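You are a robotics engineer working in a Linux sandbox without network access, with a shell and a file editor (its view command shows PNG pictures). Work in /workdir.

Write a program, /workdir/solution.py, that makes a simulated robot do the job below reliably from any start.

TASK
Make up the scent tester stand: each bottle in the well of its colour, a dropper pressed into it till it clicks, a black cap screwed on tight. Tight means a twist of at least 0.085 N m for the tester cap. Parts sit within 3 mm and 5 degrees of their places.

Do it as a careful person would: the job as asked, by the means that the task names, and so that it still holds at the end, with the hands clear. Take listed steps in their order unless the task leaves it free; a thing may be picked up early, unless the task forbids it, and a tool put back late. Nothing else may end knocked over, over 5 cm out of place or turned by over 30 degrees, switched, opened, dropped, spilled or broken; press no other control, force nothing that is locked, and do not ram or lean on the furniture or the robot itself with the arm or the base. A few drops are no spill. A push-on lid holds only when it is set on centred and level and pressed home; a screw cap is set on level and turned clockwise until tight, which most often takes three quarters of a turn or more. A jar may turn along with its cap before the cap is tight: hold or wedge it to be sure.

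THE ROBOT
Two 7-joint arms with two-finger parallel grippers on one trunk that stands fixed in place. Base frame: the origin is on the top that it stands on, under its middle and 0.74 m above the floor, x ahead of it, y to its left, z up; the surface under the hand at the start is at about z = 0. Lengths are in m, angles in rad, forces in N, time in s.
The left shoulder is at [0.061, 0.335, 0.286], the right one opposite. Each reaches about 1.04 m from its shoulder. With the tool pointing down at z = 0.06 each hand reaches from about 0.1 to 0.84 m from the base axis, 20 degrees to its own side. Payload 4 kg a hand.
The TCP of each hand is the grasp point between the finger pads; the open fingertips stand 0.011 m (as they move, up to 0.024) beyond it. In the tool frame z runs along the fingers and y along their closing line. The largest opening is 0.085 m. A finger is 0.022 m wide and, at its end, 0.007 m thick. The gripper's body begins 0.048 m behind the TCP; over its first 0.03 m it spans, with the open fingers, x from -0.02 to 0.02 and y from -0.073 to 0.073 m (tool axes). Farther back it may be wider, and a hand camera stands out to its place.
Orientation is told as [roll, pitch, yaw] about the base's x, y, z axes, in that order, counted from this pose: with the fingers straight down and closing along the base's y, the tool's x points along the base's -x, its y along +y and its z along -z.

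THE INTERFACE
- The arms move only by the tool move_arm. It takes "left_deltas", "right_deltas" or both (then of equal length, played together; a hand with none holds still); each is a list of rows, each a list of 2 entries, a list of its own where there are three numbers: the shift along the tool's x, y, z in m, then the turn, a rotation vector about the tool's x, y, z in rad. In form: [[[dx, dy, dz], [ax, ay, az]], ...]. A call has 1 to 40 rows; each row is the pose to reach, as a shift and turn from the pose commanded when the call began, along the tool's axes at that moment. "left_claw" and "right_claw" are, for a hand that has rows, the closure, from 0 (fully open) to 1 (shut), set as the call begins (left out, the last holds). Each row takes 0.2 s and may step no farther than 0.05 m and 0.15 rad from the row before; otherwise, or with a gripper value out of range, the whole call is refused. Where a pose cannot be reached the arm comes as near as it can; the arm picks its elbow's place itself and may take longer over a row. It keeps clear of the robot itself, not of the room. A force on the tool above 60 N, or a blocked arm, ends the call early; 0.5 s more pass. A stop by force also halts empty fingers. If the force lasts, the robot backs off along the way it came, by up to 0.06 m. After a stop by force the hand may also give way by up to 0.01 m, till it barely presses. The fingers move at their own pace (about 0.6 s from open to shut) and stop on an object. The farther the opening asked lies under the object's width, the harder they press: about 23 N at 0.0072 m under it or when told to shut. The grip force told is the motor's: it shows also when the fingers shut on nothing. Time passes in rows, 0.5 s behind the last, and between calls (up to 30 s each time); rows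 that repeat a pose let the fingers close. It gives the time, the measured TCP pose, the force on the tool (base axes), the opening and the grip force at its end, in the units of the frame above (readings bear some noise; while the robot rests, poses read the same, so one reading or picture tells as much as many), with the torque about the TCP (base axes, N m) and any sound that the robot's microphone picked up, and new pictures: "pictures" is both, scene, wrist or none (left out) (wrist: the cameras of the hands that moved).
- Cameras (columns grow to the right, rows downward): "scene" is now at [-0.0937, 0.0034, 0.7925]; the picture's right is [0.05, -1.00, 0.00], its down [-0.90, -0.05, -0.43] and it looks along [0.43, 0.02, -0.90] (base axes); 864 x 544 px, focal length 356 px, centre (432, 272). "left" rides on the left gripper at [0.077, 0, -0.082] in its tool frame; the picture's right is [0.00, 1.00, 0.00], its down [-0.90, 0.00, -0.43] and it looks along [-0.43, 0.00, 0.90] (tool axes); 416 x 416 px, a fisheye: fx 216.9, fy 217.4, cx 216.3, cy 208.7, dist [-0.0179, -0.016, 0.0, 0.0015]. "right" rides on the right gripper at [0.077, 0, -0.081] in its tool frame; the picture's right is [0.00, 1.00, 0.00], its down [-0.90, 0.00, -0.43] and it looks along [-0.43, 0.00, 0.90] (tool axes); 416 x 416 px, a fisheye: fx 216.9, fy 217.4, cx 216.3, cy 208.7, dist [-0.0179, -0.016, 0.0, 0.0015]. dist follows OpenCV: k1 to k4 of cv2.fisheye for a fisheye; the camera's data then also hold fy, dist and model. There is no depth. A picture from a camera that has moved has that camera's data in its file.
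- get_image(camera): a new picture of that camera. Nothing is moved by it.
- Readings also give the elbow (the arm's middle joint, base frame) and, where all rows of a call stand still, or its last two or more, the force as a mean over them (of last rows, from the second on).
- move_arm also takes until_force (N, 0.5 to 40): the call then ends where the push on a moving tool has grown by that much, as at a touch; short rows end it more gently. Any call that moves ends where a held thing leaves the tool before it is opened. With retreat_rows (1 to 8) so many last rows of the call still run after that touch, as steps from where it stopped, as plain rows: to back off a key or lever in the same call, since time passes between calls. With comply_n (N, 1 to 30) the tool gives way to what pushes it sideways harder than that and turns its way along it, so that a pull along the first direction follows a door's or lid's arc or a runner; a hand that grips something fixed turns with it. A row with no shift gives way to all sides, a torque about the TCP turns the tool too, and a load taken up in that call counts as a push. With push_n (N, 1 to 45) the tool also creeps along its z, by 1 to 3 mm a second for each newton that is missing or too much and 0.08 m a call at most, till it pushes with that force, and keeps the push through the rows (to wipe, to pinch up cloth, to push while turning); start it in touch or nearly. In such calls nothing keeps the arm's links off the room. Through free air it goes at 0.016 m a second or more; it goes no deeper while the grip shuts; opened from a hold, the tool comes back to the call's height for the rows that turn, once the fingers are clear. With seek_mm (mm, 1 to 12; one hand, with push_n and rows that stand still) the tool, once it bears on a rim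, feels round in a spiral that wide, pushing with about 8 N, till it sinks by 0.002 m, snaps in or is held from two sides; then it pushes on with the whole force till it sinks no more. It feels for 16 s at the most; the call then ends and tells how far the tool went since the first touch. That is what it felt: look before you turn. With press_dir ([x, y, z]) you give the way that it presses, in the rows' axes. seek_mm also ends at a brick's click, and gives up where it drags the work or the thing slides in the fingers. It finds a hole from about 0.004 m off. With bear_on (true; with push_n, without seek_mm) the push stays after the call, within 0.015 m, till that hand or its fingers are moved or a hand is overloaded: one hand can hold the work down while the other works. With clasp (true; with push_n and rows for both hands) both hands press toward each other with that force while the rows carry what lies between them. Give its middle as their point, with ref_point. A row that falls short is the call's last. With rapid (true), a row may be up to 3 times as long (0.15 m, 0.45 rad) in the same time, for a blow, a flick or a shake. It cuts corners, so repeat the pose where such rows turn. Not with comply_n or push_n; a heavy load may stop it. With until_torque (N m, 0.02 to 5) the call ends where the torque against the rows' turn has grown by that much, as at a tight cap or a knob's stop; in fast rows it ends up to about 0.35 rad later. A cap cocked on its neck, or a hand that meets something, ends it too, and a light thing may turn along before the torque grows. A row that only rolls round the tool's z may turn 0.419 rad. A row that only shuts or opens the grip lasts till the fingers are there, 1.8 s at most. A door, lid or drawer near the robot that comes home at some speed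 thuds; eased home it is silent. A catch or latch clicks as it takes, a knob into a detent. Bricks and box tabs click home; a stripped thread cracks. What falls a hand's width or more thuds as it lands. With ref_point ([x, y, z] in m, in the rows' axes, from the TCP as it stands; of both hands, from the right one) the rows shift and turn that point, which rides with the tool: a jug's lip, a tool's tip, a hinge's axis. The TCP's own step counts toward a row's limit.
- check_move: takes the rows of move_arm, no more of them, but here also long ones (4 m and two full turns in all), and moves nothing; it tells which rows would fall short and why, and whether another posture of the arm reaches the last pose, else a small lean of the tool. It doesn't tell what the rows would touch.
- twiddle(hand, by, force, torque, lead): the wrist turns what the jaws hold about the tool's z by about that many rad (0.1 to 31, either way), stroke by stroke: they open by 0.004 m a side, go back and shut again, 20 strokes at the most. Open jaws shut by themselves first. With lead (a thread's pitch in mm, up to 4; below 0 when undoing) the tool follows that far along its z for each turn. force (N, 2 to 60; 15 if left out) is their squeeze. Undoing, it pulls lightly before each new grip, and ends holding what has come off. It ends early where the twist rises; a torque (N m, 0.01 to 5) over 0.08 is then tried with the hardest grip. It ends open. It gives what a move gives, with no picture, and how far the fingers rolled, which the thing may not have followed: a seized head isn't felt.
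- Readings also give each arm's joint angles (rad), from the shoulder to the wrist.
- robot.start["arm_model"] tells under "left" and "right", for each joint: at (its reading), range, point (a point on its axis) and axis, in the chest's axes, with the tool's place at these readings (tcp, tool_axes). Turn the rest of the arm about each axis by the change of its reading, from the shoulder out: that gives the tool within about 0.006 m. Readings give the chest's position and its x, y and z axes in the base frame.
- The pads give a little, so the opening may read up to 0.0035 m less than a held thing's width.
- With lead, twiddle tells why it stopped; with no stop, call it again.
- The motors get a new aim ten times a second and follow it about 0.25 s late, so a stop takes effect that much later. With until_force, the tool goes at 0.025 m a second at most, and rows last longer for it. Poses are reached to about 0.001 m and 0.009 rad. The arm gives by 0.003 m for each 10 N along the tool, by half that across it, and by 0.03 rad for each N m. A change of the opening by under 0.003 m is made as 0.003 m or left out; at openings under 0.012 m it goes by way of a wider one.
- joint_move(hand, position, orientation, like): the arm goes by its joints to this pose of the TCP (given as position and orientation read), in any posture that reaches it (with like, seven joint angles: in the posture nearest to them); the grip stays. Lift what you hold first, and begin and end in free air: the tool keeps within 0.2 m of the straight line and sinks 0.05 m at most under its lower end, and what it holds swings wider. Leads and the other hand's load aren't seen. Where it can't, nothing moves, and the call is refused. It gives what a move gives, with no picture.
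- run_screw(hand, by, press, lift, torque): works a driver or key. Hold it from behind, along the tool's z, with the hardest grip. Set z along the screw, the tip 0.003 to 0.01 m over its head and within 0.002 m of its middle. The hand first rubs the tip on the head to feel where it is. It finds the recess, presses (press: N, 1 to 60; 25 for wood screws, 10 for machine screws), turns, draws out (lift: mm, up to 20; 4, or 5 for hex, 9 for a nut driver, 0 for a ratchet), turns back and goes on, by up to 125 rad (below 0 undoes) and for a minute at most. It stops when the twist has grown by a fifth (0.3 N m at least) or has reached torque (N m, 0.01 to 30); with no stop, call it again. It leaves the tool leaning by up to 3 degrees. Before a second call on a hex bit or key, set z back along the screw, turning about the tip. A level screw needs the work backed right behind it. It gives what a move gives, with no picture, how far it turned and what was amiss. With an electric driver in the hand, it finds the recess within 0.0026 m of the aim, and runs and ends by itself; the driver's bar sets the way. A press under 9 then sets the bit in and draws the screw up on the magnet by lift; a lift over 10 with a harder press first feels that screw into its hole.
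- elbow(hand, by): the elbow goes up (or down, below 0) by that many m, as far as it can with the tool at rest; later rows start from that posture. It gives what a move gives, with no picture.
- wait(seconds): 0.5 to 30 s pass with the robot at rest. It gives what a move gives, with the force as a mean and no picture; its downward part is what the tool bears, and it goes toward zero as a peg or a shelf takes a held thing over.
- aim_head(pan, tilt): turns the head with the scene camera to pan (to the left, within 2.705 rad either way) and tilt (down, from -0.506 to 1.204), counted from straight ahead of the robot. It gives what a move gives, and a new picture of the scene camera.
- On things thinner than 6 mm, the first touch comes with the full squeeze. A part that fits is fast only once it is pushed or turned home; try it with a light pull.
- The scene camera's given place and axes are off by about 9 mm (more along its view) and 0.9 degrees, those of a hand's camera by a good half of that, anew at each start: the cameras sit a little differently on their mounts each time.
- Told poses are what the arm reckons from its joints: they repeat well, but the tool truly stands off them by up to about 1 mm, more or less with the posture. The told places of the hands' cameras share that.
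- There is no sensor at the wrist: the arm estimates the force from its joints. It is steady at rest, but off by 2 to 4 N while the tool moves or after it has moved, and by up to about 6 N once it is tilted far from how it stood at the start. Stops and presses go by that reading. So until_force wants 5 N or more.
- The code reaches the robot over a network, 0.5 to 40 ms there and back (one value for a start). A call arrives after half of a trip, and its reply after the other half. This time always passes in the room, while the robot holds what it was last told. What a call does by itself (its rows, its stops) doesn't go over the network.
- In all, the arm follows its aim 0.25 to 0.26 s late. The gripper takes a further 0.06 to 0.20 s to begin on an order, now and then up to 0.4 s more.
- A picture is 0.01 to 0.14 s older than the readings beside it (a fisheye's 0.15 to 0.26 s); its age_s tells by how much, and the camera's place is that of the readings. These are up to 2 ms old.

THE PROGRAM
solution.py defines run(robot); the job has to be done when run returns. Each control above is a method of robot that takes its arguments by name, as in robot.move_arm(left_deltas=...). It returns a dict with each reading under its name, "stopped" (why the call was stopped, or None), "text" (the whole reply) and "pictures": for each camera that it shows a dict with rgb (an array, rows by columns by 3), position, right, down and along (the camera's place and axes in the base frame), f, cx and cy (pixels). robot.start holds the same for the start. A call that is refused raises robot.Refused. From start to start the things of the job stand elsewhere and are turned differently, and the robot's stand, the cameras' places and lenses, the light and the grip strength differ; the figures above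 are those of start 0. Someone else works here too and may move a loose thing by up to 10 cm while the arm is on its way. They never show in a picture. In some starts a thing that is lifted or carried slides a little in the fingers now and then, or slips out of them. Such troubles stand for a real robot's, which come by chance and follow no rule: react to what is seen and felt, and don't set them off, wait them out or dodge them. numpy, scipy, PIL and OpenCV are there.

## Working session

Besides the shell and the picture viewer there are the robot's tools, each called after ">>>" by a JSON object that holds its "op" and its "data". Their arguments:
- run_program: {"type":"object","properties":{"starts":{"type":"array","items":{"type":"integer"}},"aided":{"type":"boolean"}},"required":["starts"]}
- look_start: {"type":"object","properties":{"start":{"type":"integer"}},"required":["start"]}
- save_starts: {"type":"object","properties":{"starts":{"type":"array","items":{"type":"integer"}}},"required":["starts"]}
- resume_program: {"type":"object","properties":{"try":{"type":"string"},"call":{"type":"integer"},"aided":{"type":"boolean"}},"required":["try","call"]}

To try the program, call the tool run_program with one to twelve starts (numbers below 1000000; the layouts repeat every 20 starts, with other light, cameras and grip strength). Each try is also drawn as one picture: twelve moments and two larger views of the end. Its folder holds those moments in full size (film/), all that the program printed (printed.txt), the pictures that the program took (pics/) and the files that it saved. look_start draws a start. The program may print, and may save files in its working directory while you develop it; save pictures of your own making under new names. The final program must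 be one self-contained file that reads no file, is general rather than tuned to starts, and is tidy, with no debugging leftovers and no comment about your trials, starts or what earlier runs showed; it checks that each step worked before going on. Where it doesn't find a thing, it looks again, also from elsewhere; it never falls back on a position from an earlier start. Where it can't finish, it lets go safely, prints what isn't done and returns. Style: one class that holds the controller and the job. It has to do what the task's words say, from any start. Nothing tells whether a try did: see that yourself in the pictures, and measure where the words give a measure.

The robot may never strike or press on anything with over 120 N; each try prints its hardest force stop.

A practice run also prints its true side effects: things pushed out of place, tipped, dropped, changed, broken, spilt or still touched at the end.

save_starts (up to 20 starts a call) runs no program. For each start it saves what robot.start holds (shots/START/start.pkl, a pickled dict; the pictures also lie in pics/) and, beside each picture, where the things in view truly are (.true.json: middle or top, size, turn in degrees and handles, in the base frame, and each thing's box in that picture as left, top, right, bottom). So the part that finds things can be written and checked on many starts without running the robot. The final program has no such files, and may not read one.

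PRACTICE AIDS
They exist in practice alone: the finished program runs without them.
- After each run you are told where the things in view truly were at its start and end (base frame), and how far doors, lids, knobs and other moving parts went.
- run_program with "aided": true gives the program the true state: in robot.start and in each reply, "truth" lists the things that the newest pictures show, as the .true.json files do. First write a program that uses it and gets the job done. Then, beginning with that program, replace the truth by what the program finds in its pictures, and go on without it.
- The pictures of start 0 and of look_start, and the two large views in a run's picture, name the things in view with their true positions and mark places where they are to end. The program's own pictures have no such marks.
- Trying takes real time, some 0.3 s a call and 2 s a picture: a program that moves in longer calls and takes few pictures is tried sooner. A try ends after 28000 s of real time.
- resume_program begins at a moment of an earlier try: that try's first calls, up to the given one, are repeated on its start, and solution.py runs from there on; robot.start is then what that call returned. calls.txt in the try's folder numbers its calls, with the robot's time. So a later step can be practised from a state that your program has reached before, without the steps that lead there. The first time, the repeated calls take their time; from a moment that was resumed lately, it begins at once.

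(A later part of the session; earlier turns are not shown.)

```bash
cd /workdir; cat src/a_head.py src/b_optics.py
```

```text
"""Makes up the scent tester stand: bottles into their wells, then droppers, then caps.

Upright bottles are carried by one hand. A part that lies on its side is taken across its
foot by one hand and passed to the other, which holds it along its axis and sets it in from
above. Poses are 4 x 4 matrices; a part's own z points from its foot to its head.
"""
from functools import cache
from itertools import product
from types import SimpleNamespace as Data

import cv2
import numpy as np
from numpy.linalg import inv, norm
from scipy.spatial.transform import Rotation

X, Y, Z = np.eye(3)
HANDS = ('left', 'right')
OTHER = {'left': 'right', 'right': 'left'}
SIDE = {'left': 1, 'right': -1}
DOWN = np.diag([-1., 1., -1., 1.])
ACROSS = np.array([[0, 0, 1, 0], [0, -1, 0, 0], [1, 0, 0, 0], [0, 0, 0, 1.]])
ALONG = np.array([[0, 1, 0, 0], [1, 0, 0, 0], [0, 0, -1, 0], [0, 0, 0, 1.]])
STILL = [[0, 0, 0], [0, 0, 0]]
WIDEST = 0.085
TRAVEL_HEIGHT = 0.18
TRAVEL_FLOOR = 0.11
SWIVELS = np.array([0, -0.3, 0.3, -0.6, 0.6, -0.9, 0.9])
JOINT_LIMITS = np.array([2.9, 2.1, 2.6, 2.49, 2.6, 1.97, 2.85])
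CAP_TORQUE = 0.13
CAP_LEAD_MM = 3.0
CAP_TURN = (5.5, 16)
PROBES = [0.00085 * np.sqrt(step) * np.array([np.cos(2.4 * step), np.sin(2.4 * step), 0]) for step in range(2, 17)]
SIGHT = 0.42
MIDDLE = np.array((0.3, 0.0))

TABLE = np.array((0.826, 1.218))
CARD = Data(width=0.42, height=0.3, lean=0.6, setback=0.23)
WELLS = [(0.056 * index, 0.005) for index in range(-2, 3)]
TAGS = [(x, -0.026) for x, _ in WELLS]

# least: the agreement that all edges and the crosswise ones need for it to count as still there.
STAND = Data(half=(0.148, 0.04, 0.015), tags=TAGS, least=(0.33, 0.3))
BOARD = Data(half=(0.11, 0.02, 0.007), tags=[], least=(0.25, -1))

# solids: (round, from, to, half width) along the axis.
# rests: (height, tilt) of the ways in which it can stand or lie, the usual one first.
# edge, bite: where the giver's pad ends along the axis and how far it reaches past the axis.
# reach: the part's middle along the taker's tool.  seat: its middle when set in.  top: its top.
# slack: how far above its seat it may stop and still be in.  crease: the weight of inner edges.
# score: the edge agreement of a clear sighting.  least: the share of it that a known and a new
# thing need.  shade: this percentile of its pixels is at least so much darker than the table.
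PARTS = {
    'bottle': Data(half=(0.015, 0.015, 0.037), rests=((0.037, 0), (0.015, np.pi / 2)), edge=-0.016, bite=0.011,
                   foot_width=0.030, head_width=0.030, openings=(0.052, 0.04), reach=0.023,
                   seat=0.049, top=0.086, slack=0.006, crease=0, score=0.8, least=(0.55, 0.7), shade=(20, 0.3),
                   solids=((False, -0.036, 0.0168, 0.0145), (True, 0.0168, 0.0367, 0.0085))),
    'dropper': Data(half=(0.0085, 0.0085, 0.012), rests=((0.0076, 1.786), (0.01, 1.135), (0.012, 0)),
                    edge=-0.0065, bite=0.006, foot_width=0.0112, head_width=0.0128, openings=(0.028, 0.021),
                    reach=0.024, seat=0.091, top=0.103, slack=0.0043,
                    crease=0.7, score=0.5, least=(0.3, 0.48), shade=(5, 0.12),
                    solids=((True, -0.012, -0.005, 0.0056), (True, -0.005, -0.003, 0.0085),
                            (True, -0.003, 0.0063, 0.0065), (True, 0.0063, 0.012, 0.00225))),
    'cap': Data(half=(0.013, 0.013, 0.0175), rests=((0.013, np.pi / 2), (0.0175, 0)), edge=-0.003, bite=0.0095,
                foot_width=0.0256, head_width=0.0256, openings=(0.043, 0.035), reach=0.0245,
                seat=0.095, top=0.113, slack=0.005, crease=0.3, score=1.35, least=(0.33, 0.58), shade=(40, 0.6),
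                solids=((True, -0.0171, 0.0171, 0.0128),)),
}
KINDS = tuple(PARTS)
LABEL = Data(bore=0.0058, fields=((0.0129, -0.033, 0.0132), (0.0113, -0.0082, 0.0085)))


def shift(offset):
    pose = np.eye(4)
    pose[:3, 3] = offset
    return pose


def turn(vector):
    pose = np.eye(4)
    pose[:3, :3] = Rotation.from_rotvec(vector).as_matrix()
    return pose


def nudge(numbers):
    """The pose that a shift and a rotation vector lead to."""
    return shift(numbers[:3]) @ turn(numbers[3:6])


def flat(x, y, yaw, z=0.0):
    return shift([x, y, z]) @ turn(yaw * Z)


def slid(pose, numbers):
    """A pose shifted over the table and turned on the spot."""
    return shift(pose[:3, 3]) @ flat(*numbers) @ shift(-pose[:3, 3]) @ pose


def moved(pose, points):
    return np.asarray(points) @ pose[:3, :3].T + pose[:3, 3]


def unit(vectors):
    return vectors / (norm(vectors, axis=-1, keepdims=True) + 1e-12)


def among(thing, things):
    return any(thing is other for other in things)


def heading(vector):
    return np.arctan2(vector[1], vector[0])


def wrapped(angle):
    return (angle + np.pi) % (2 * np.pi) - np.pi


def between(start, end):
    """The shift and the rotation vector that lead from one pose to another, in its axes."""
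    step = inv(start) @ end
    return step[:3, 3], Rotation.from_matrix(step[:3, :3]).as_rotvec()


def zyz(matrices):
    return np.stack([np.arctan2(matrices[..., 1, 2], matrices[..., 0, 2]),
                     np.arccos(np.clip(matrices[..., 2, 2], -1, 1)),
                     np.arctan2(matrices[..., 2, 1], -matrices[..., 2, 0])], -1)


def rest_pose(rest, x, y, yaw):
    """A part at rest on the table; unless it is upright, its head points toward yaw and its own x down."""
    height, tilt = rest
    return flat(x, y, yaw, height) @ turn(tilt * Y)


def is_upright(pose):
    return abs(pose[2, 2]) > 0.7


def rest_yaw(pose):
    return heading(pose[:3, 0 if is_upright(pose) else 2])


def rested(kind, pose):
    """How a part comes to rest that is let go at this pose just above the table."""
    rest = min(PARTS[kind].rests, key=lambda rest: abs(np.cos(rest[1]) - pose[2, 2]))
    return rest_pose(rest, *pose[:2, 3], rest_yaw(pose))


def approach(goal, height):
    """The poses by which a goal is approached: at travelling height, just above it, and itself."""
    return [shift(max(TRAVEL_HEIGHT - goal[2, 3], height) * Z) @ goal, shift(height * Z) @ goal, goal]


def block(pose, half, radius=0.0):
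    """An obstacle: a box, grown by a radius, as one row of numbers."""
    return np.r_[pose[:3, :3].ravel(), pose[:3, 3], half, radius]


def ball_blocks(balls):
    return [block(shift(ball[:3]), (0, 0, 0), ball[3]) for ball in balls]


def gaps(balls, blocks):
    """The distance from each ball (x, y, z, radius) to the nearest obstacle."""
    blocks = np.asarray(blocks)
    axes = blocks[:, :9].reshape(-1, 3, 3)
    local = balls[..., :3] @ np.hstack(axes) - np.einsum('mi,mij->mj', blocks[:, 9:12], axes).ravel()
    beyond = np.abs(local.reshape(*balls.shape[:-1], -1, 3)) - blocks[:, 12:15]
    distance = norm(np.maximum(beyond, 0), axis=-1) + np.minimum(beyond.max(-1), 0)
    return (distance - blocks[:, 15]).min(-1) - balls[..., 3]


def placed(poses, balls):
    """Balls given in a tool's frame, at each of the tool's poses."""
    poses = np.asarray(poses)
    centres = np.einsum('nij,mj->nmi', poses[:, :3, :3], balls[:, :3]) + poses[:, None, :3, 3]
    return np.dstack([centres, np.tile(balls[:, 3], (len(poses), 1))])


def tip_reach(opening):
    """How far the fingertips stand beyond the TCP."""
    return np.sqrt(0.05715 ** 2 - (0.0372 - (WIDEST - opening) / 2) ** 2) - 0.0324


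def finger_balls(opening):
    tip, half = tip_reach(opening), opening / 2
    balls = [(x, half + 0.0035, tip - back, 0.0036)
             for x, back in product((-0.008, 0, 0.008), (0.003, 0.011))]
    balls += [(x, half + 0.006, tip - back, 0.0065) for x, back in product((-0.005, 0.005), (0.02, 0.03))]
    return np.array(balls + [(x, -y, z, r) for x, y, z, r in balls])


def body_balls(opening):
    """The finger links, the gripper's body and what is mounted on it."""
    tip, half = tip_reach(opening), opening / 2
    balls = [(x, half + out, tip - back, 0.011)
             for x, (out, back) in product((-0.009, 0.009), ((0.008, 0.042), (0.021, 0.051)))]
    balls += [(0, half / 2 + 0.038, tip - 0.072, 0.016), (0, 0.054, tip - 0.092, 0.016),
              (0, 0.018, -0.08, 0.03), (0.056, 0.024, -0.165, 0.03)]
    balls += [(x, -y, z, r) for x, y, z, r in balls]
    balls += [(0, 0, -back, 0.044) for back in (0.115, 0.15, 0.19, 0.23, 0.27)]
    return np.array(balls + [(0.08, 0, -0.092, 0.026), (0.05, 0, -0.11, 0.025), (-0.04, 0, -0.125, 0.02)])


def hand_balls(opening, held=None):
    balls = np.vstack([finger_balls(opening), body_balls(opening)])
    if held is None:
        return balls
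    wide, _, long = PARTS[held.kind].half
    ends = moved(held.offset, [(wide - long) * Z, (long - wide) * Z])
    return np.vstack([balls, np.c_[ends, [1.2 * wide] * 2]])


def lowest_tip(pose, opening):
    corners = [(x, side * (width / 2 + 0.007), tip_reach(width))
               for x, side, width in product((-0.011, 0.011), (-1, 1), opening)]
    return moved(pose, corners)[:, 2].min()


def project(view, points):
    """The pixels at which points of the base frame show."""
    local = (np.asarray(points) - view.pose[:3, 3]) @ view.pose[:3, :3]
    if view.dist is None:
        return local[..., :2] / np.maximum(local[..., 2:], 1e-3) * view.focal + view.centre
    radius = norm(local[..., :2], axis=-1, keepdims=True) + 1e-12
    angle = np.minimum(np.arctan2(radius, local[..., 2:]), 1.5)
    return local[..., :2] / radius * angle * np.polyval(view.dist, angle ** 2) * view.focal + view.centre


def sample(image, pixels):
    """The image's values at any array of pixels; zero outside of it."""
    flatter = np.asarray(pixels, np.float32).reshape(-1, 2)
    padded = np.vstack([flatter, np.zeros((1024 - len(flatter) % 1024, 2), np.float32)]).reshape(-1, 1024, 2)
    values = cv2.remap(image, padded, None, cv2.INTER_LINEAR).reshape(-1, *image.shape[2:])
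    return values[:len(flatter)].reshape(pixels.shape[:-1] + image.shape[2:])


def plane_grid(xs, ys, z):
    return np.stack(np.broadcast_arrays(xs[:, None], ys[None, :], z), -1)


def blur(image, sigma):
    return cv2.GaussianBlur(image, (0, 0), sigma)


def spread(image, rows, columns):
    return cv2.dilate(image, np.ones((rows, columns), np.uint8))


def edge_field(rgb):
    """How clearly an edge runs through each pixel and which way, as a vector of the doubled angle."""
    down, right = np.gradient(blur(rgb, 0.7), axis=(0, 1))
    field = np.dstack([(right ** 2 - down ** 2).mean(2), 2 * (right * down).mean(2)])
    slope = np.sqrt(norm(field, axis=2)) + 1e-6
    field /= (slope * (blur(slope, 2.5) + 1.5))[..., None]
    return field - blur(field, 5)


def line(start, end, spacing):
    """An edge: points along it, each with the piece of it that the point stands for."""
    count = int(norm(end - start) / spacing) + 1
    piece = np.tile((end - start) / count, (count, 1))
    return np.c_[start + piece * (np.arange(count)[:, None] + 0.5), piece]


def polygon(corners, spacing):
    return np.vstack([line(start, end, spacing) for start, end in zip(corners, np.roll(corners, -1, 0))])


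def rectangle(middle, half, spacing):
    return polygon(np.array([(1, 1, 0), (-1, 1, 0), (-1, -1, 0), (1, -1, 0)]) * (*half[:2], 0) + middle, spacing)


def circle(height, radius, spacing):
    angles = np.linspace(0, 2 * np.pi, int(2 * np.pi * radius / spacing) + 2)[1:]
    x, y, step = radius * np.cos(angles), radius * np.sin(angles), angles[0]
    return np.c_[x, y, np.full_like(x, height), -y * step, x * step, 0 * x]


@cache
def rims(kind):
    """The edges of a part's solids that do not depend on where it is seen from."""
    spacing, edges = PARTS[kind].half[0] / 6, []
    for is_round, low, high, half in PARTS[kind].solids:
        for height in (low, high):
            edges.append(circle(height, half, spacing) if is_round else rectangle(height * Z, (half, half), spacing))
        for x, y in () if is_round else product((-half, half), repeat=2):
            edges.append(line(np.array((x, y, low)), np.array((x, y, high)), spacing))
    return np.vstack(edges)


@cache
def bottle_marks(quarter):
    """The mouth of a bottle, or the label and its name field on one of the four sides."""
    if quarter is None:
        return circle(PARTS['bottle'].solids[-1][2], LABEL.bore, 0.002)
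    face = turn(quarter * np.pi / 2 * Z)
    return np.vstack([polygon(moved(face, [(0.015, -half, low), (0.015, half, low), (0.015, half, high),
                                           (0.015, -half, high)]), 0.003) for half, low, high in LABEL.fields])


def cast(kind, eye, sights):
    """How far along rays from the eye a part is met, and its normals there; all in the part's axes."""
    depth, normals = np.full(len(sights), np.inf), np.zeros_like(sights)
    for is_round, low, high, half in PARTS[kind].solids:
        crossings = (np.array([[(-half, -half, low)], [(half, half, high)]]) - eye) / (sights + 1e-12)
        near, far = crossings.min(0), crossings.max(0)
        if is_round:
            slant = (sights[:, :2] ** 2).sum(1, keepdims=True) + 1e-12
            middle = -sights[:, :2] @ eye[:2, None] / slant
            root = np.sqrt(np.maximum(middle ** 2 - (eye[:2] @ eye[:2] - half ** 2) / slant, 0))
            near[:, :2], far[:, :2] = middle - root, middle + root
        entry = near.max(1)
        hit = (entry < far.min(1) - 0.0007) & (entry < depth)
        depth[hit] = entry[hit]
        normals[hit] = np.where(near[hit, 2:] == entry[hit, None], Z,
                                (eye + sights[hit] * entry[hit, None]) * (1, 1, 0) / half)
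    return depth, normals


def outline(kind, view, pose):
    """The edges of a part at this pose that show in the view; creases count for less than its contour."""
    part, eye = PARTS[kind], moved(inv(pose), view.pose[:3, 3])
    edges = [rims(kind)]
    for (is_round, low, high, half), side in product(part.solids, (-1, 1)):
        if is_round and norm(eye[:2]) > half:
            angle = heading(eye) + side * np.arccos(half / norm(eye[:2]))
            foot = np.array((half * np.cos(angle), half * np.sin(angle), low))
            edges.append(line(foot, foot + (high - low) * Z, part.half[0] / 6))
    edges = np.vstack(edges)
    behind = cast(kind, eye, unit(edges[:, :3] - eye))[0] - norm(edges[:, :3] - eye, axis=1)
    edges[behind < 0.0005, 3:] *= part.crease
    edges = [edges[(behind > -0.0005) & edges[:, 3:].any(1)]]
    if kind == 'bottle':
        facing = unit(eye) @ np.array([X, Y, -X, -Y, Z]).T - np.r_[[0.015] * 4, 0.037] / norm(eye)
        edges += [bottle_marks(quarter) for quarter, slope in zip((0, 1, 2, 3, None), facing) if slope > 0.15]
    return np.vstack(edges)


def drawn(view, pose, edges):
    """Where edges show in the picture: their pixels, their normals and their lengths there."""
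    pixels, ends = project(view, moved(pose, [edges[:, :3], edges[:, :3] + edges[:, 3:]]))
    return pixels, unit(ends - pixels)[:, ::-1] * (1, -1), norm(ends - pixels, axis=1)


def response(field, pixels, normals):
    """How well the picture's edges at these pixels agree with these normals."""
< truncated lines 349-361 >
...e shows each piece of the edges, and how surely."""
    pixels, normals, lengths = drawn(view, pose, edges)
    shifts = square(slide).reshape(-1, 1, 2)
    start = shifts[(response(view.soft, pixels + shifts, normals) @ lengths).argmax()]
    tried = np.linspace(-reach, reach, 25)[:, None]
    scores = response(view.edges, pixels + start + tried[..., None] * normals, normals)
    misses = tried[(scores * (1 - 0.4 * (tried / reach) ** 2)).argmax(0), 0] + (start * normals).sum(1)
    weights = np.clip(scores.max(0) - 0.2, 0, 1) * np.minimum(lengths, 3) * sample(view.clear, pixels + start)
    return pixels, normals, misses, weights


def fit(sights, spreads, reaches, slide=0):
    """Finds the numbers, each about within its spread, that lay shapes onto the edges in pictures.

    A sight is a view, a shape (edges, or a kind of part) and a function from the numbers to its pose.
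    """
    spreads = np.array(spreads, float)
    numbers = np.zeros(len(spreads))
    for reach in reaches:
        rows = []
        for view, shape, place in sights:
            pose = place(numbers)
            edges = outline(shape, view, pose) if isinstance(shape, str) else shape
            pixels, normals, misses, weights = matches(view, pose, edges, reach, slide)
            nudged = project(view, [moved(place(numbers + step), edges[:, :3]) for step in 1e-6 * np.eye(len(spreads))])
            rows.append(np.c_[misses, weights, ((nudged - pixels) * normals).sum(2).T / 1e-6])
        rows = np.vstack(rows)
        misses, weights, slopes = rows[:, 0], rows[:, 1], rows[:, 2:]
        change, slide = np.zeros(len(spreads)), 0
        for tolerance in reach * np.array([10, 1, 0.5, 0.25, 0.25]):
            pull = slopes.T * weights / (1 + ((misses - slopes @ change) / tolerance) ** 2)
            change = np.linalg.solve(pull @ slopes + np.diag(spreads ** -2), pull @ misses - numbers / spreads ** 2)
        numbers = numbers + change
    return numbers


def cover(view, blocks, margin=0.0):
    """Marks the pixels that show none of the obstacles."""
    mask = np.ones(view.colour.shape[:2], np.float32)
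    cube = np.array(list(product((-1, 0, 1), repeat=3)))
    for row in blocks:
        pieces = np.int32(row[12:15] / 0.04) + 1
        half = row[12:15] / pieces
        for middle in product(*[range(1 - count, count, 2) for count in pieces]):
            corners = (np.unique((cube + middle) * half, axis=0) @ row[:9].reshape(3, 3).T + row[9:12])[:, None]
            points = (corners + unit(cube) * (1.06 * row[15] + margin)).reshape(-1, 3)
            points = points[unit(points - view.pose[:3, 3]) @ view.pose[:3, 2] > 0.15]
            if len(points) > 2:
                cv2.fillConvexPoly(mask, cv2.convexHull(np.int32(project(view, points).round().clip(-3000, 3000))), 0)
    return mask


def masked(view, blocks):
    """A view in which the pixels that show these obstacles do not count."""
    mask = cover(view, blocks, 0.001)
    return Data(**vars(view) | {'clear': view.clear * mask, 'soft': view.soft * mask[..., None]})


def rays(view):
    """The direction in which each pixel of a fisheye looks."""
    offsets = (np.dstack(np.indices(view.grey.shape)[::-1]) - view.centre) / view.focal
    angles = np.linspace(0, 1.5, 100)
    angle = np.interp(norm(offsets, axis=2), angles * np.polyval(view.dist, angles ** 2), angles)[..., None]
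    return np.float32(np.dstack([unit(offsets) * np.sin(angle), np.cos(angle)]) @ view.pose[:3, :3].T)


def tones(tone, table):
    """How each pixel's colour differs from that of the bare table around it."""
    for darkest in (0.8, 0.4):
        bare = table * (tone.mean(2) > -darkest) * (np.ptp(tone, axis=2) < darkest / 2)
        weighted = np.dstack([tone * bare[..., None], bare])
        small = cv2.resize(weighted, None, fx=0.25, fy=0.25, interpolation=cv2.INTER_AREA)
        small = cv2.resize(blur(small, 4) + 0.05 * blur(small, 12), tone.shape[1::-1])
        tone = tone - small[..., :3] / (small[..., 3:] + 1e-3)
    return tone


def card_edges():
    """The rim of the instruction card and the lines that are printed on it."""
    half = CARD.width / 2
    level = [line(z * Z - half * Y, z * Z + half * Y, 0.006) for z in (0, 0.138, 0.267, CARD.height)]
    return np.vstack(level + [line(y * Y, y * Y + 0.267 * Z, 0.006) for y in (-half, -0.067, 0.067, half)])


def top_edges(fixture):
    """The edges on the top of the stand or the board."""
    top = 2 * fixture.half[2]
    return np.vstack([rectangle(top * Z, fixture.half, 0.004)]
                     + [rectangle((*tag, top), (0.024, 0.01), 0.004) for tag in fixture.tags])


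def foot_edges(fixture, view, pose):
    """The lower edges of those sides of the stand or the board that face a view."""
    edges = rectangle(0 * Z, fixture.half, 0.004)
    return edges[(np.cross(edges[:, 3:], Z) * (moved(inv(pose), view.pose[:3, 3]) - edges[:, :3])).sum(1) > 0]


def pad_edges(opening):
    """The light strips on the sides of the finger pads that face the hand's camera."""
    tip = tip_reach(opening) - 0.0044
    strip = np.array([(0.011, opening / 2 + out, tip - back)
                      for out, back in ((0.0018, 0), (0.0065, 0), (0.0065, 0.0337), (0.0018, 0.0337))])
    return np.vstack([polygon(strip * (1, side, 1), 0.0012) for side in (1, -1)])


def sideways(view, tool, opening):
    """How far along its x a tool truly stands off its pose, by the symmetry of the finger that faces a view."""
    xs, side = 0.0002 * np.arange(-125, 126), np.sign(moved(inv(tool), view.pose[:3, 3])[1])
    finger = plane_grid(xs, tip_reach(opening) - np.arange(0.003, 0.08, 0.001), side * (opening / 2 + 0.014))
    grey = sample(blur(view.grey, 0.7), project(view, moved(tool, finger[..., [0, 2, 1]])))
    slopes = np.tanh(np.gradient(grey, axis=0) / 0.07)
    strips = [slopes[first:first + 201] for first in range(51)]
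    return xs[100 + np.argmin([(strip * strip[::-1]).sum() / ((strip ** 2).sum() + 1e-6) for strip in strips])]


def peaks(image, least, size):
    """The pixels at which an image has its highest local maxima, highest first."""
    rows, columns = np.nonzero((image >= spread(image, size, size)) & (image > least))
    return np.c_[columns, rows][np.argsort(-image[rows, columns])]


def silhouette(view, kind, pose):
    """Marks the pixels that a part at this pose covers."""
    mask = np.zeros(view.grey.shape, np.float32)
    for is_round, low, high, half in PARTS[kind].solids:
        ends = np.vstack([circle(z, half, half / 3) if is_round else rectangle(z * Z, (half, half), half / 3)
                          for z in (low, high)])
        cv2.fillConvexPoly(mask, cv2.convexHull(np.int32(project(view, moved(pose, ends[:, :3])).round())), 1)
    return mask


def square(radius, step=1.0):
    """A square of pixel offsets, rows by columns."""
    return plane_grid(*[np.arange(-radius, radius + 0.01, step)] * 2, 0)[..., 1::-1]


def showing(view, mask, kind, pose):
    """The share of a part's outline that falls on a mask."""
    pixels, _, lengths = drawn(view, pose, outline(kind, view, pose))
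    return sample(mask, pixels) @ lengths / lengths.sum()


def match_edges(view, kind, pose, radius):
    """How well a part's edges fit the picture at best when they are shifted, and that shift."""
    pixels, normals, lengths = drawn(view, pose, outline(kind, view, pose))
    shifts = square(radius, 1.5).reshape(-1, 1, 2)
    scores = response(view.soft, pixels + shifts, normals) @ lengths / lengths.sum()
    return scores.max(), shifts[scores.argmax(), 0]


def match_shading(view, kind, pose, radius):
    """The share of the fine shading that a pale part explains at best, in whatever light, and its shift."""
    eye, pixel = view.pose[:3, 3], project(view, pose[:3, 3])
    size = int(view.focal[0] * 0.016 / norm(pose[:3, 3] - eye)) + 4
    shape = (2 * size + 1, 2 * size + 1, -1)
    sights = sample(view.rays, pixel + square(size)).reshape(-1, 3) @ pose[:3, :3]
    depth, normals = cast(kind, moved(inv(pose), eye), sights)
    body = np.float32(depth < np.inf).reshape(shape)
    shadow = (1 - body) * blur(body, size / 4)[..., None]
    layers = blur(np.float32(np.dstack([body, normals.reshape(shape), shadow])), 0.8)
    layers = np.linalg.svd((layers - blur(layers, 1.5)).reshape(-1, 5), full_matrices=False)[0].reshape(shape)
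    patch = sample(view.detail, pixel + square(size + radius))
    patch = np.tanh(patch / (2.5 * patch[radius:-radius, radius:-radius].std() + 1e-6))
    explained = sum(cv2.matchTemplate(patch, layer, cv2.TM_CCORR) ** 2 for layer in cv2.split(layers))
    whole = (patch[radius // 2:-radius // 2, radius // 2:-radius // 2] ** 2).sum() + 1e-6
    return explained.max() / whole, square(radius).reshape(-1, 2)[explained.argmax()]


def onto(view, pose, anchor, pixel):
    """The pose, shifted over the table until the point on its axis at the anchor shows at the pixel."""
    eye, sight, point = view.pose[:3, 3], sample(view.rays, pixel.clip(0, len(view.rays) - 1)), moved(pose, anchor * Z)
    return shift((eye + sight * (point[2] - eye[2]) / min(sight[2], -0.1) - point) * (1, 1, 0)) @ pose


def align(view, pose, edges, slide, doubt=0.02):
    """Fits a large thing on the table to a view, starting from a pose that is off by some pixels."""
    pose = slid(pose, fit([(view, edges, lambda numbers: slid(pose, numbers))],
                          (doubt, doubt, 8 * doubt), (5, 3, 2, 1.5), slide))
    score, share = agreement(view, pose, edges)
    return Data(pose=pose, score=score, share=share)


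def settle(view, kind, pose, slide=0):
    """Fits a part on the table to a view, starting from a pose that is nearly right."""
    pose = slid(pose, fit([(view, kind, lambda numbers: slid(pose, numbers))],
                          (0.003, 0.003, 0.15), (2.5, 1.5, 1), slide))
    score, share = agreement(view, pose, outline(kind, view, pose))
    tone = view.tone[spread(silhouette(view, kind, pose), 3, 3) * view.clear > 0].mean(1)
    percent, depth = PARTS[kind].shade
    sure = min(share / 0.6, 1) * np.clip(-np.percentile(np.r_[tone, 0], percent) / depth, 0, 1)
    return Data(kind=kind, pose=pose, worth=sure * score / PARTS[kind].score, sure=sure,
                distance=norm(pose[:3, 3] - view.pose[:3, 3]))


def search(view, kind, rest, pixel):
    """Finds the pose on the table at which a part that shows near a pixel fits best, resting this way."""
    upright, match = rest[1] == 0, match_shading if kind == 'dropper' else match_edges
    turns = (np.pi / 2 if kind == 'bottle' else 0.1) if upright else np.pi if kind == 'cap' else 2 * np.pi
    anchor, radius = 0.025 * (kind == 'bottle'), int(0.011 * view.focal[0] / max(sample(view.range, pixel), 0.08)) + 2
    poses = [onto(view, rest_pose(rest, 0, 0, yaw), anchor, pixel) for yaw in np.arange(0, turns - 0.01, np.pi / 20)]
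    scores, shifts = map(np.array, zip(*[match(view, kind, pose, radius) for pose in poses]))
    neighbours = np.maximum(np.roll(scores, 1), np.roll(scores, -1))
    tops = [index for index in np.argsort(-scores) if scores[index] >= neighbours[index]]
    best = max((settle(view, kind, onto(view, poses[index], anchor, pixel + shifts[index]))
                for index in tops[:1 if kind == 'dropper' else 3]), key=lambda sighting: sighting.worth)
    if kind == 'dropper':
        rivals = scores[[pose[:3, 2] @ best.pose[:3, 2] < 0.6 for pose in poses]]
        best.worth = (best.worth + best.sure * scores.max() / best.distance / 0.85) / 2
        best.lead = 0.2 if upright else 1 - rivals.max() / (scores.max() + 1e-6)
    best.worth *= 1 if rest == PARTS[kind].rests[0] else 0.85
    return best


def recognise(view, kinds, pixel):
    """The best fit near a pixel of any of these kinds of part, however it rests."""
    return max((search(view, kind, rest, pixel) for kind in kinds for rest in PARTS[kind].rests),
               key=lambda sighting: sighting.worth)


def tint(view, points):
    """The colour at points of the base frame, as seen against that of the table."""
    return np.median(sample(view.colour, project(view, points)).reshape(-1, 3), axis=0) - view.white


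def hue(view, points):
    colour = tint(view, points)
    return colour - colour.mean()


def tag_hues(view, pose):
    """The hues of the wells' labels on a stand at this pose."""
    field = plane_grid(np.linspace(-0.021, 0.021, 9), np.linspace(-0.008, 0.008, 5), 2 * STAND.half[2])
    return np.array([hue(view, moved(pose, field + (*tag, 0))) for tag in TAGS])


def label_clue(view, pose):
    """The hue of a bottle's label, the longer the better it shows."""
    clue = np.zeros(3)
    field = plane_grid(np.linspace(-0.03, -0.012, 5), np.linspace(-0.009, 0.009, 5), 0.015)[..., ::-1]
    for quarter in range(4):
        face = pose @ turn(quarter * np.pi / 2 * Z)
        points = moved(face, field)
        toward = view.pose[:3, 3] - points[2, 2]
        if sample(view.clear, project(view, points)).mean() > 0.9:
            clue += hue(view, points) * max(unit(toward) @ face[:3, 0] - 0.12, 0) / norm(toward)
    return clue


def mouth_clue(view, pose):
    """A vector toward a cap's closed end, which is lighter than its mouth; the longer the surer."""
    eye, (radius, _, long) = moved(inv(pose), view.pose[:3, 3]), PARTS['cap'].half
    end = np.sign(eye[2])
    disc = moved(pose, np.vstack([circle(end * long, ring, 0.002)[:, :3] for ring in (0.002, 0.004, 0.006)]))
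    angles = heading(eye) + np.linspace(-0.9, 0.9, 7)
    side = moved(pose, [(radius * np.cos(angle), radius * np.sin(angle), z)
                        for angle, z in product(angles, np.linspace(-0.012, 0.012, 5))])
    wall = np.percentile(sample(view.grey, project(view, side)), 10) - view.white.mean()
    weight = max((abs(eye[2]) - long) / (eye @ eye) - 0.7, 0) * (sample(view.clear, project(view, disc)).mean() > 0.7)
    return end * pose[:3, 2] * weight * np.clip(2 * tint(view, disc).mean() - wall + 2.2, -1, 1)


def dark_seeds(view):
    """The middles of dark patches that are large enough for a cap or a bottle's shoulder."""
    dark = cv2.morphologyEx(np.uint8((blur(view.tone.mean(2), 1) < -0.6) * view.free), cv2.MORPH_CLOSE, np.ones((3, 3)))
    return peaks(blur(cv2.distanceTransform(dark, cv2.DIST_L2, 5) * view.range / view.focal[0], 1), 0.005, 9)


def pale_seeds(view):
    """The places at which pale ground shows shading that runs more than one way."""
    pale = cv2.erode(view.pale * view.free, np.ones((7, 7)), borderValue=0)
    fine, coarse = (blur(view.grey * pale, sigma) / (blur(pale, sigma) + 1e-3) for sigma in (1, 2.5))
    down, right = np.array(np.gradient(fine - coarse)) * cv2.erode(pale, np.ones((3, 3)))
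    across, along, mixed = (blur(values, 4) for values in (right * right, down * down, right * down))
    weaker = (across + along - np.hypot(across - along, 2 * mixed)) * pale
    return peaks(weaker, 6 * np.median(weaker[pale > 0]), 15)[:12] if pale.any() else []
```

```bash
cd /workdir; cat src/d_vision.py
```

```text
    # Seeing

    def look(self, camera):
        """A new picture, taken at rest."""
        self.command('wait', seconds=0.5)
        return self.shade(self.view(camera, self.robot.get_image(camera=camera)['pictures'][camera]))

    def view(self, camera, picture):
        """A picture with its camera, its edges, and which of its pixels show more than the robot."""
        told = shift(picture['position'])
        axes = np.array([picture[axis] for axis in ('right', 'down', 'along')])
        told[:3, :3] = Rotation.from_matrix(axes.T).as_matrix()
        rgb = np.asarray(picture['rgb'], np.float32)
        view = Data(camera=camera, pose=told, colour=np.log(rgb + 8), edges=edge_field(rgb), dist=None,
                    focal=np.array([picture['f'], picture.get('fy', picture['f'])]),
                    centre=np.array([picture['cx'], picture['cy']]))
        view.grey, view.clear = view.colour.mean(2), 1
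        if camera in HANDS:
            view.tool, view.opening = self.pose(camera), self.width(camera)
            view.pose = view.tool @ self.mounts.setdefault(camera, inv(view.tool) @ told)
            view.dist = np.r_[picture['dist'][::-1], 1]
            view.clear = rays(view) @ view.pose[:3, 2] > 0.52
        view.clear = view.clear * cover(view, self.robot_blocks(camera))
        view.soft = blur(view.edges * view.clear[..., None], 1.2)
        return view

    def robot_blocks(self, camera):
        """The parts of the robot that may stand in a camera's way."""
        blocks = []
        for hand in HANDS:
            balls = np.vstack([finger_balls(self.width(hand)), body_balls(self.width(hand))])
            balls = placed([self.pose(hand)], balls[balls[:, 2] > -0.085] if hand == camera else balls)[0]
            if hand != camera:
                balls = np.vstack([balls, self.link_balls(hand, [self.posture(hand)])[0] + (0, 0, 0, 0.008)])
            blocks += ball_blocks(balls) + [block(self.pose(hand) @ shift(-0.07 * Z), (0.02, 0.06, 0.02))]
        return blocks + ([] if camera in HANDS else self.columns())

    def find_table(self, view):
        """Finds the table's far left corner, behind which the walls stand."""
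        step = 0.005
        xs, ys = np.arange(-0.3, 1, step), np.arange(-0.85, 1, step)
        pixels = project(view, plane_grid(xs, ys, 0))
        grey = sample(blur(view.grey, 1), pixels)
        clear = cv2.erode(sample(view.clear, pixels), np.ones((5, 5))) > 0.99

        def far_edge(axis, places, part):
            edge = np.minimum(np.abs(np.gradient(grey, axis=axis)) / 0.04, 1) * clear
            edge, seen = np.moveaxis(edge, axis, 0)[:, part], np.moveaxis(clear, axis, 0)[:, part]
            profile = spread(edge, 3, 1).sum(1) / (seen.sum(1) + 20)
            size = round(TABLE[axis] / step)
            return places[size + (profile[size:] * spread(profile, 13, 1)[:-size, 0]).argmax()]

        left = far_edge(1, ys, np.abs(xs - 0.3) < 0.35)
        self.corner = np.array((far_edge(0, xs, np.abs(np.abs(ys - left + TABLE[1] / 2) - 0.44) < 0.14), left))

    def trace_table(self, views):
        """Refines the table's corner by the shadows that run between it and the walls."""
        across = np.arange(-0.08, 0.08, 0.002)
        back, left = self.corner
        beside = left - TABLE[1] / 2 + np.r_[-0.55:-0.33:0.01, 0.33:0.55:0.01]
        grids = (plane_grid(back + across, beside, 0),
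                 plane_grid(np.arange(0, 0.6, 0.01), left + across, 0).swapaxes(0, 1))
        for axis, grid in enumerate(grids):
            profile = -1e-6 * np.abs(across)
            for view in views:
                pixels = project(view, grid)
                trust = (sample(view.clear, pixels).min(0) > 0.99) / norm(grid[0] - view.pose[:3, 3], axis=1) ** 4
                profile = profile - np.tanh(np.gradient(sample(blur(view.grey, 0.7), pixels), axis=0) / 0.03) @ trust
            self.corner[axis] += across[profile.argmax()]

    def find_card(self, view):
        """Finds the instruction card by its edges and the lines that are printed on it."""
        half = CARD.width / 2
        across = np.array([(0, y, z) for y in np.linspace(-half, half, 30) for z in (0, 0.008, 0.138, 0.267)])
        upward = np.array([(0, y, z) for y in (-half, -0.067, 0.067, half) for z in np.linspace(0.01, 0.26, 30)])
        slopes = [np.minimum(np.abs(np.gradient(blur(view.grey, 0.7), axis=axis)) / 0.03, 1) for axis in (0, 1)]
        level, plumb = (blur(np.maximum(slopes[axis] - slopes[1 - axis], 0) * view.clear, 1.5) for axis in (0, 1))
        back, left = self.corner
        offsets = plane_grid(back - CARD.setback + np.arange(-0.06, 0.06, 0.005),
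                             left - TABLE[1] / 2 + np.arange(-0.25, 0.25, 0.005), 0).reshape(-1, 1, 3)
        best = 0
        for yaw in np.arange(-0.16, 0.17, 0.02):
            pose = self.card_pose(0, 0, yaw)
            score = (sample(level, project(view, moved(pose, across) + offsets)).mean(1)
                     + sample(plumb, project(view, moved(pose, upward) + offsets)).mean(1))
            if score.max() > best:
                best, self.card = score.max(), shift(offsets[score.argmax(), 0]) @ pose

    def shade(self, view):
        """Marks where a hand's view shows the table, and how it differs from a bare table."""
        view.pose = view.tool @ self.mounts[view.camera]
        view.rays, eye = rays(view), view.pose[:3, 3]
        view.range = np.float32(eye[2] / np.maximum(-view.rays[..., 2], 1e-3))
        ground = eye[:2] + view.rays[..., :2] * view.range[..., None]
        on_table = (np.abs(ground - self.corner + TABLE / 2) < TABLE / 2 - 0.012).all(2)
        behind = block(self.card @ turn(-CARD.lean * Y) @ shift(0.14 * X), (0.12, CARD.width / 2, 0), 0.012)
        view.table = view.clear * on_table * cover(view, self.room()[2:] + [behind])
        view.white = np.median(view.colour[view.table > 0 if view.table.any() else view.clear > 0], axis=0)
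        view.tone = tones(view.colour - view.white, view.table)
        view.pale = np.float32((view.tone.mean(2) > -0.75) & (np.ptp(view.tone, axis=2) < 0.3))
        pale = cv2.erode(view.pale * view.clear, np.ones((5, 5)))
        view.detail = (view.grey - blur(view.grey * pale, 1.5) / (blur(pale, 1.5) + 1e-3)) * pale
        return view

    def locate(self, fixture, views):
        """Searches the views for the stand or the board; gives its pose, or None."""
        step, edges = 0.004, top_edges(fixture)
        grid = plane_grid(*[edge - np.arange(0, size, step)[::-1] for edge, size in zip(self.corner, TABLE)],
                          2 * fixture.half[2])
        total, weight = 0, 1e-3
        for view in views:
            seen = view.table * (1 if fixture is STAND else cover(view, self.stand_blocks(), 0.008))
            pixels = project(view, grid)
            trust = sample(seen, pixels) * (0.3 / norm(grid - view.pose[:3, 3], axis=2)) ** 6
            total = total + trust * (sample(norm(view.tone, axis=2), pixels).clip(0, 0.5) - 0.25)
            weight = weight + trust
        beyond = (np.abs(plane_grid(*[step * np.arange(-45, 46)] * 2, 0)) - fixture.half).max(2)
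        pattern = np.float32(beyond < 0) - 0.5 * ((beyond > 0.006) & (beyond < 0.018))
        gains = np.array([cv2.filter2D(total / weight, -1, cv2.warpAffine(
            pattern, cv2.getRotationMatrix2D((45, 45), degrees, 1), pattern.shape), borderType=cv2.BORDER_CONSTANT)
                          for degrees in range(0, 180, 3)])
        index, row, column = np.unravel_index(gains.argmax(), gains.shape)
        pose = flat(*grid[row, column, :2], np.radians(3 * index))
        near = sorted(views, key=lambda view: 2 * norm((view.pose - pose)[:3, 3]) - agreement(view, pose, edges)[1])
        best = Data(pose=None, score=0.3, share=1)
        for view, angle in product(near[:2], (0, np.pi)):
            found = align(view, pose @ turn(angle * Z), edges, 14)
            if found.score * found.share > best.score * best.share and (fixture is BOARD or self.labelled(view, found)):
                best = found
        return best.pose

    def labelled(self, view, found):
        """Tells whether a stand that was found shows labels of several colours; once they are known, in their order."""
        hues = tag_hues(view, found.pose)
        hues -= hues.mean(0)
        return (hues * (unit(hues) if self.tags is None else self.tags)).sum() > 1.5

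    def stand_blocks(self, but_well=None):
        """The stand and what has been set into it."""
        blocks = [block(self.stand @ shift(STAND.half[2] * Z), STAND.half)]
        for well, level in enumerate(self.level):
            if level and well != but_well:
                blocks += [block(self.seat(well, 0.0335), (0.015, 0.015, 0.0335)),
                           block(self.seat(well, 0.07), (0.007, 0.007, PARTS[KINDS[level - 1]].top - 0.076), 0.006)]
        return blocks

    def board_blocks(self):
        return [] if self.board is None else [block(self.board @ shift(BOARD.half[2] * Z), BOARD.half)]

    def held_blocks(self):
        return [block(self.pose(hand) @ held.offset, PARTS[held.kind].half)
                for hand, held in self.held.items() if held is not None]

    def calibrate(self, hand, views):
        """Finds how the hand's camera truly sits on its mount, from views of the stand and the fingers."""
        def sight(view, edges, pose, loose):
            return view, edges, lambda numbers: (view.pose @ inv(nudge(numbers)) @ inv(view.pose)
                                                 @ pose @ flat(*numbers[6:] * loose))

        for slide, fingers in ((18, False), (3, True)):
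            sights = [sight(view, top_edges(STAND), self.stand, 1) for view in views]
            for view in views if fingers else ():
                unmasked = Data(**vars(view) | {'clear': np.ones_like(view.clear), 'soft': blur(view.edges, 1.2)})
                sights.append(sight(unmasked, pad_edges(view.opening), view.tool, 0))
            numbers = fit(sights, [0.008] * 3 + [0.015] * 3 + [0.02] * 3, (4, 3, 2, 1.5), slide)
            scores = [agreement(view, place(numbers), edges)[0] for view, edges, place in sights]
            self.mounts[hand], self.stand = self.mounts[hand] @ nudge(numbers), self.stand @ flat(*numbers[6:])
            for view in views:
                view.pose = view.tool @ self.mounts[hand]
        if not views or np.median(scores[:len(views)]) < 0.6:
            raise RuntimeError(f'the {hand} camera does not show the stand where it should be')

    def look_at(self, target, height, hands=HANDS, roll=None):
        """A picture of a place on the table from a hand's camera, as a list that is empty if none gets there."""
        run = self.viewpoint(target, height, hands, roll)
        if run is None:
            return []
        self.attempt(run)
        if self.held[run.hand] is None:
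            self.set_opening(run.hand, WIDEST)
        return [self.look(run.hand)]

    def get_bearings(self):
        """Finds the walls, the card and the stand, tunes the hands' cameras and maps the table."""
        view = self.view('scene', self.command('aim_head', pan=0.0, tilt=1.12)['pictures']['scene'])
        self.find_table(view)
        self.find_card(view)
        middle = (0, self.corner[1] - TABLE[1] / 2) + self.aside
        self.mounts, self.aside = {}, self.random.uniform(-0.05, 0.05, 2)
        spots = [(0.42, 0.34), (0.17, 0.36), (0.4, 0), (0.17, 0), (0.17, -0.36), (0.42, -0.34)]
        views = [view for spot in spots for view in self.look_at(middle + spot, 0.25)]
        self.trace_table(views)
        self.stand = self.locate(STAND, [self.shade(view) for view in views])
        if self.stand is None:
            raise RuntimeError('the stand was not found')
        for hand in HANDS:
            way = -np.sign(self.posture(hand)[6])
            close = [view for roll, height in ((-2.2, 0.23), (-0.8, 0.16), (0.8, 0.23), (2.2, 0.16))
                     for view in self.look_at(self.stand[:2, 3], height, [hand], way * roll)]
            self.calibrate(hand, close)
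            views += close
        self.take_stock(views)

    def take_stock(self, views):
        """Reads the furniture's places, the wells' colours and the loose things from the views."""
        self.trace_table([self.shade(view) for view in views[:6]])
        cards = [align(view, self.card, card_edges(), 20) for view in views[:6]]
        card = max(cards, key=lambda found: found.score * found.share)
        self.card = card.pose if card.score * card.share > 0.15 else self.card
        views = [self.shade(view) for view in views]
        self.board = self.locate(BOARD, views)
        views.sort(key=lambda view: agreement(view, self.stand, top_edges(STAND))[1])
        self.tags = unit(np.median([tag_hues(view, self.stand) for view in views[-3:]], axis=0))
        for view in views:
            self.map_table(view)

    def look_over(self, spot):
        for view in self.look_at(spot, 0.18):
            self.inspect(view)

    def look_along(self, thing):
        """Looks at a lying thing from that end of it which is nearer to the middle of the work."""
        ends = moved(thing.pose, [0.16 * Z, -0.16 * Z])[:, :2]
        self.look_over(ends[norm(ends - MIDDLE, axis=1).argmin()])

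    def survey(self, kind):
        """Searches the table from near by until a thing of the kind turns up."""
        middle = self.corner[1] - TABLE[1] / 2
        spots = np.array(list(product((0.1, 0.29, 0.48), middle + np.arange(-2, 3) * 0.22)))
        spots += self.random.uniform(-0.04, 0.04, 2)
        for spot in [self.last_place, *spots[np.argsort(norm(spots - self.last_place, axis=1))]]:
            self.look_over(spot)
            if any(thing.kind == kind and self.open_wells(thing) for thing in self.things):
                return

    def forget(self, thing):
        self.things = [other for other in self.things if other is not thing]

    def note(self, view, sighting, thing):
        """Enters a sighting of a thing, and takes its pixels out of the view."""
        kind, pose = sighting.kind, sighting.pose
        if kind == 'bottle':
            thing.clues = thing.clues + label_clue(view, pose)
            thing.well = self.well_for(thing.clues)
        elif kind == 'cap':
            thing.clues = thing.clues + mouth_clue(view, pose)
            pose = pose @ turn(np.pi * X) if pose[:3, 2] @ thing.clues < 0 else pose
        else:
            thing.clues = thing.clues / 2 + pose[:3, 2] * sighting.lead / sighting.distance ** 2
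            pose = settle(view, kind, thing.pose).pose if unit(thing.clues) @ pose[:3, 2] < 0.7 else pose
        if sighting.distance < max(thing.distance, 0.3):
            thing.pose, thing.distance = pose, sighting.distance
        self.things = [other for other in self.things if other is not thing and gaps(
            np.r_[other.pose[:3, 3], 0.005], [block(pose, PARTS[kind].half)]) > 0] + [thing]
        rest = 1 - silhouette(view, kind, pose)
        view.free = view.free * cv2.erode(rest, np.ones((5, 5)))
        view.clear, view.detail = view.clear * rest, view.detail * cv2.erode(rest, np.ones((5, 5)))
        view.seen.append(thing)

    def well_for(self, colour):
        return int((self.tags @ colour).argmax()) if norm(colour) > 0.1 else None

    def review(self, view, thing):
        """Looks whether a known thing is still where it was."""
        kind, distance = thing.kind, norm(thing.pose[:3, 3] - view.pose[:3, 3])
        if (distance > SIGHT or not among(thing, self.things) or among(thing, view.seen)
                or showing(view, view.clear, kind, thing.pose) < 0.6):
            return
        if kind == 'dropper':
            sighting = recognise(view, [kind], project(view, thing.pose[:3, 3]))
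        else:
            sighting = settle(view, kind, thing.pose, int(view.focal[0] * 0.006 / distance))
        if sighting.worth > PARTS[kind].least[0]:
            self.note(view, sighting, thing)
        elif distance < max(1.1 * thing.distance, 0.3) and showing(view, view.free, kind, thing.pose) > 0.9:
            self.forget(thing)

    def discover(self, view, pixel, kinds):
        """Tries what could stand or lie at a pixel, and enters the best fit if it is good."""
        if not sample(view.free, pixel):
            return
        best = recognise(view, kinds, pixel)
        kind, pose = best.kind, best.pose
        known = [thing for thing in self.things if thing.kind == kind and norm(thing.pose[:3, 3] - pose[:3, 3]) < 0.011]
        if (best.worth > PARTS[kind].least[0 if known else 1] and best.distance < SIGHT
                and showing(view, view.free, kind, pose) > (0.85 if kind == 'dropper' else 0.65)):
            self.note(view, best, known[0] if known else self.new_thing(kind, pose))

    def new_thing(self, kind, pose, clues=np.zeros(3)):
        return Data(kind=kind, pose=pose, distance=np.inf, clues=clues, well=self.well_for(clues))

    def map_table(self, view):
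        """Brings the list of loose things up to date with a view; gives those that it shows."""
        view.seen = []
        view.free = (view.table * (view.range < SIGHT + 0.04) * cv2.erode(view.clear, np.ones((9, 9)), borderValue=0)
                     * cover(view, self.stand_blocks() + self.board_blocks() + self.held_blocks(), 0.002))
        things = sorted(self.things, key=lambda thing: norm(thing.pose[:3, 3] - view.pose[:3, 3]))
        for thing in things:
            if thing.kind != 'dropper':
                self.review(view, thing)
        for pixel in dark_seeds(view):
            self.discover(view, pixel, ('bottle', 'cap'))
        for pixel in pale_seeds(view):
            self.discover(view, pixel, ('dropper',))
        for thing in things:
            if thing.kind == 'dropper':
                self.review(view, thing)
        return view.seen

    def check_held(self, hand, views):
        """Finds how far the thing has slid between the fingers; gives its pose as the last view shows it.

        One view cannot tell all ways of sliding apart, so it is first of all read for a slide downward.
        """
        held, tool = self.held[hand], self.pose(hand)
        down = turn(np.arctan2(-tool[2, 0], -tool[2, 2]) * Y)

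        def place(view, numbers):
            return (shift(numbers[2:] * (view.camera != hand)) @ tool
                    @ shift(moved(down, (numbers[0], 0, numbers[1]))) @ held.offset)

        spreads = np.array((0.002, 0.004, 0.001, 0.001, 0.001))
        tried = np.array(list(product(np.arange(-4, 5) * 0.001, np.arange(-4, 8) * 0.0015, [0], [0], [0])))
        plain = (len(views) > 1) | (tried[:, 0] == 0)
        scores = 0.06 * plain - 0.01 * ((tried / spreads) ** 2).sum(1)
        for view in views:
            edges = outline(held.kind, view, tool @ held.offset)
            for index, numbers in enumerate(tried):
                pixels, normals, lengths = drawn(view, place(view, numbers), edges)
                scores[index] += response(view.soft, pixels, normals) @ lengths / lengths.sum()
        start = tried[scores.argmax()]
        if len(views) == 1 and plain[scores.argmax()]:
            spreads[0] /= 100
        numbers = start + fit([(view, held.kind, lambda numbers, view=view: place(view, start + numbers))
                               for view in views], spreads / 2, (2.5, 1.5, 1))
        poses = [place(view, numbers) for view in views]
        scores = [agreement(view, pose, outline(held.kind, view, pose)) for view, pose in zip(views, poses)]
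        numbers *= 0 if np.mean(scores, axis=0).min() < 0.3 else 0.5 if norm(numbers[:2]) < 0.0028 else 1
        own, last = place(views[0], numbers), place(views[-1], numbers)
        held.offset = inv(tool) @ own
        return last

    def follow(self, fixture, pose, view):
        """The pose of the stand or the board as a view shows it; looks for it anew if it has been moved."""
        view = masked(view, self.stand_blocks()[fixture is STAND:] + self.held_blocks() + self.columns())
        eye, top = view.pose[:3, 3], top_edges(fixture)
        if (agreement(view, pose, top)[1] < 0.35 or norm(pose[:3, 3] - eye) > SIGHT
                or any(norm(eye - place) < 0.02 for place in self.poor_views)):
            return pose
        edges = np.vstack([top, foot_edges(fixture, view, pose)])
        found = align(view, pose, edges, 3, doubt=0.0005).pose
        scores = [agreement(view, found, part)[0] for part in (edges, edges[edges[:, 3] == 0])]
        if np.greater(scores, fixture.least).all():
            return found
        views = [near for roll in (-1.5, 1.5) for near in self.look_at(pose[:2, 3], 0.27, roll=roll)]
        found = self.locate(fixture, views)
        if found is not None and norm(found[:3, 3] - pose[:3, 3]) < 0.004:
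            self.poor_views.append(eye)
        return found

    def follow_stand(self, view):
        pose = self.follow(STAND, self.stand, view)
        if pose is None:
            raise RuntimeError('the stand is not where it was')
        self.stand = pose

    def inspect(self, view):
        """Brings all that stands on the table up to date with a view; gives the loose things that it shows."""
        self.follow_stand(view)
        if self.board is not None:
            self.board = self.follow(BOARD, self.board, view)
        return self.map_table(view)
```

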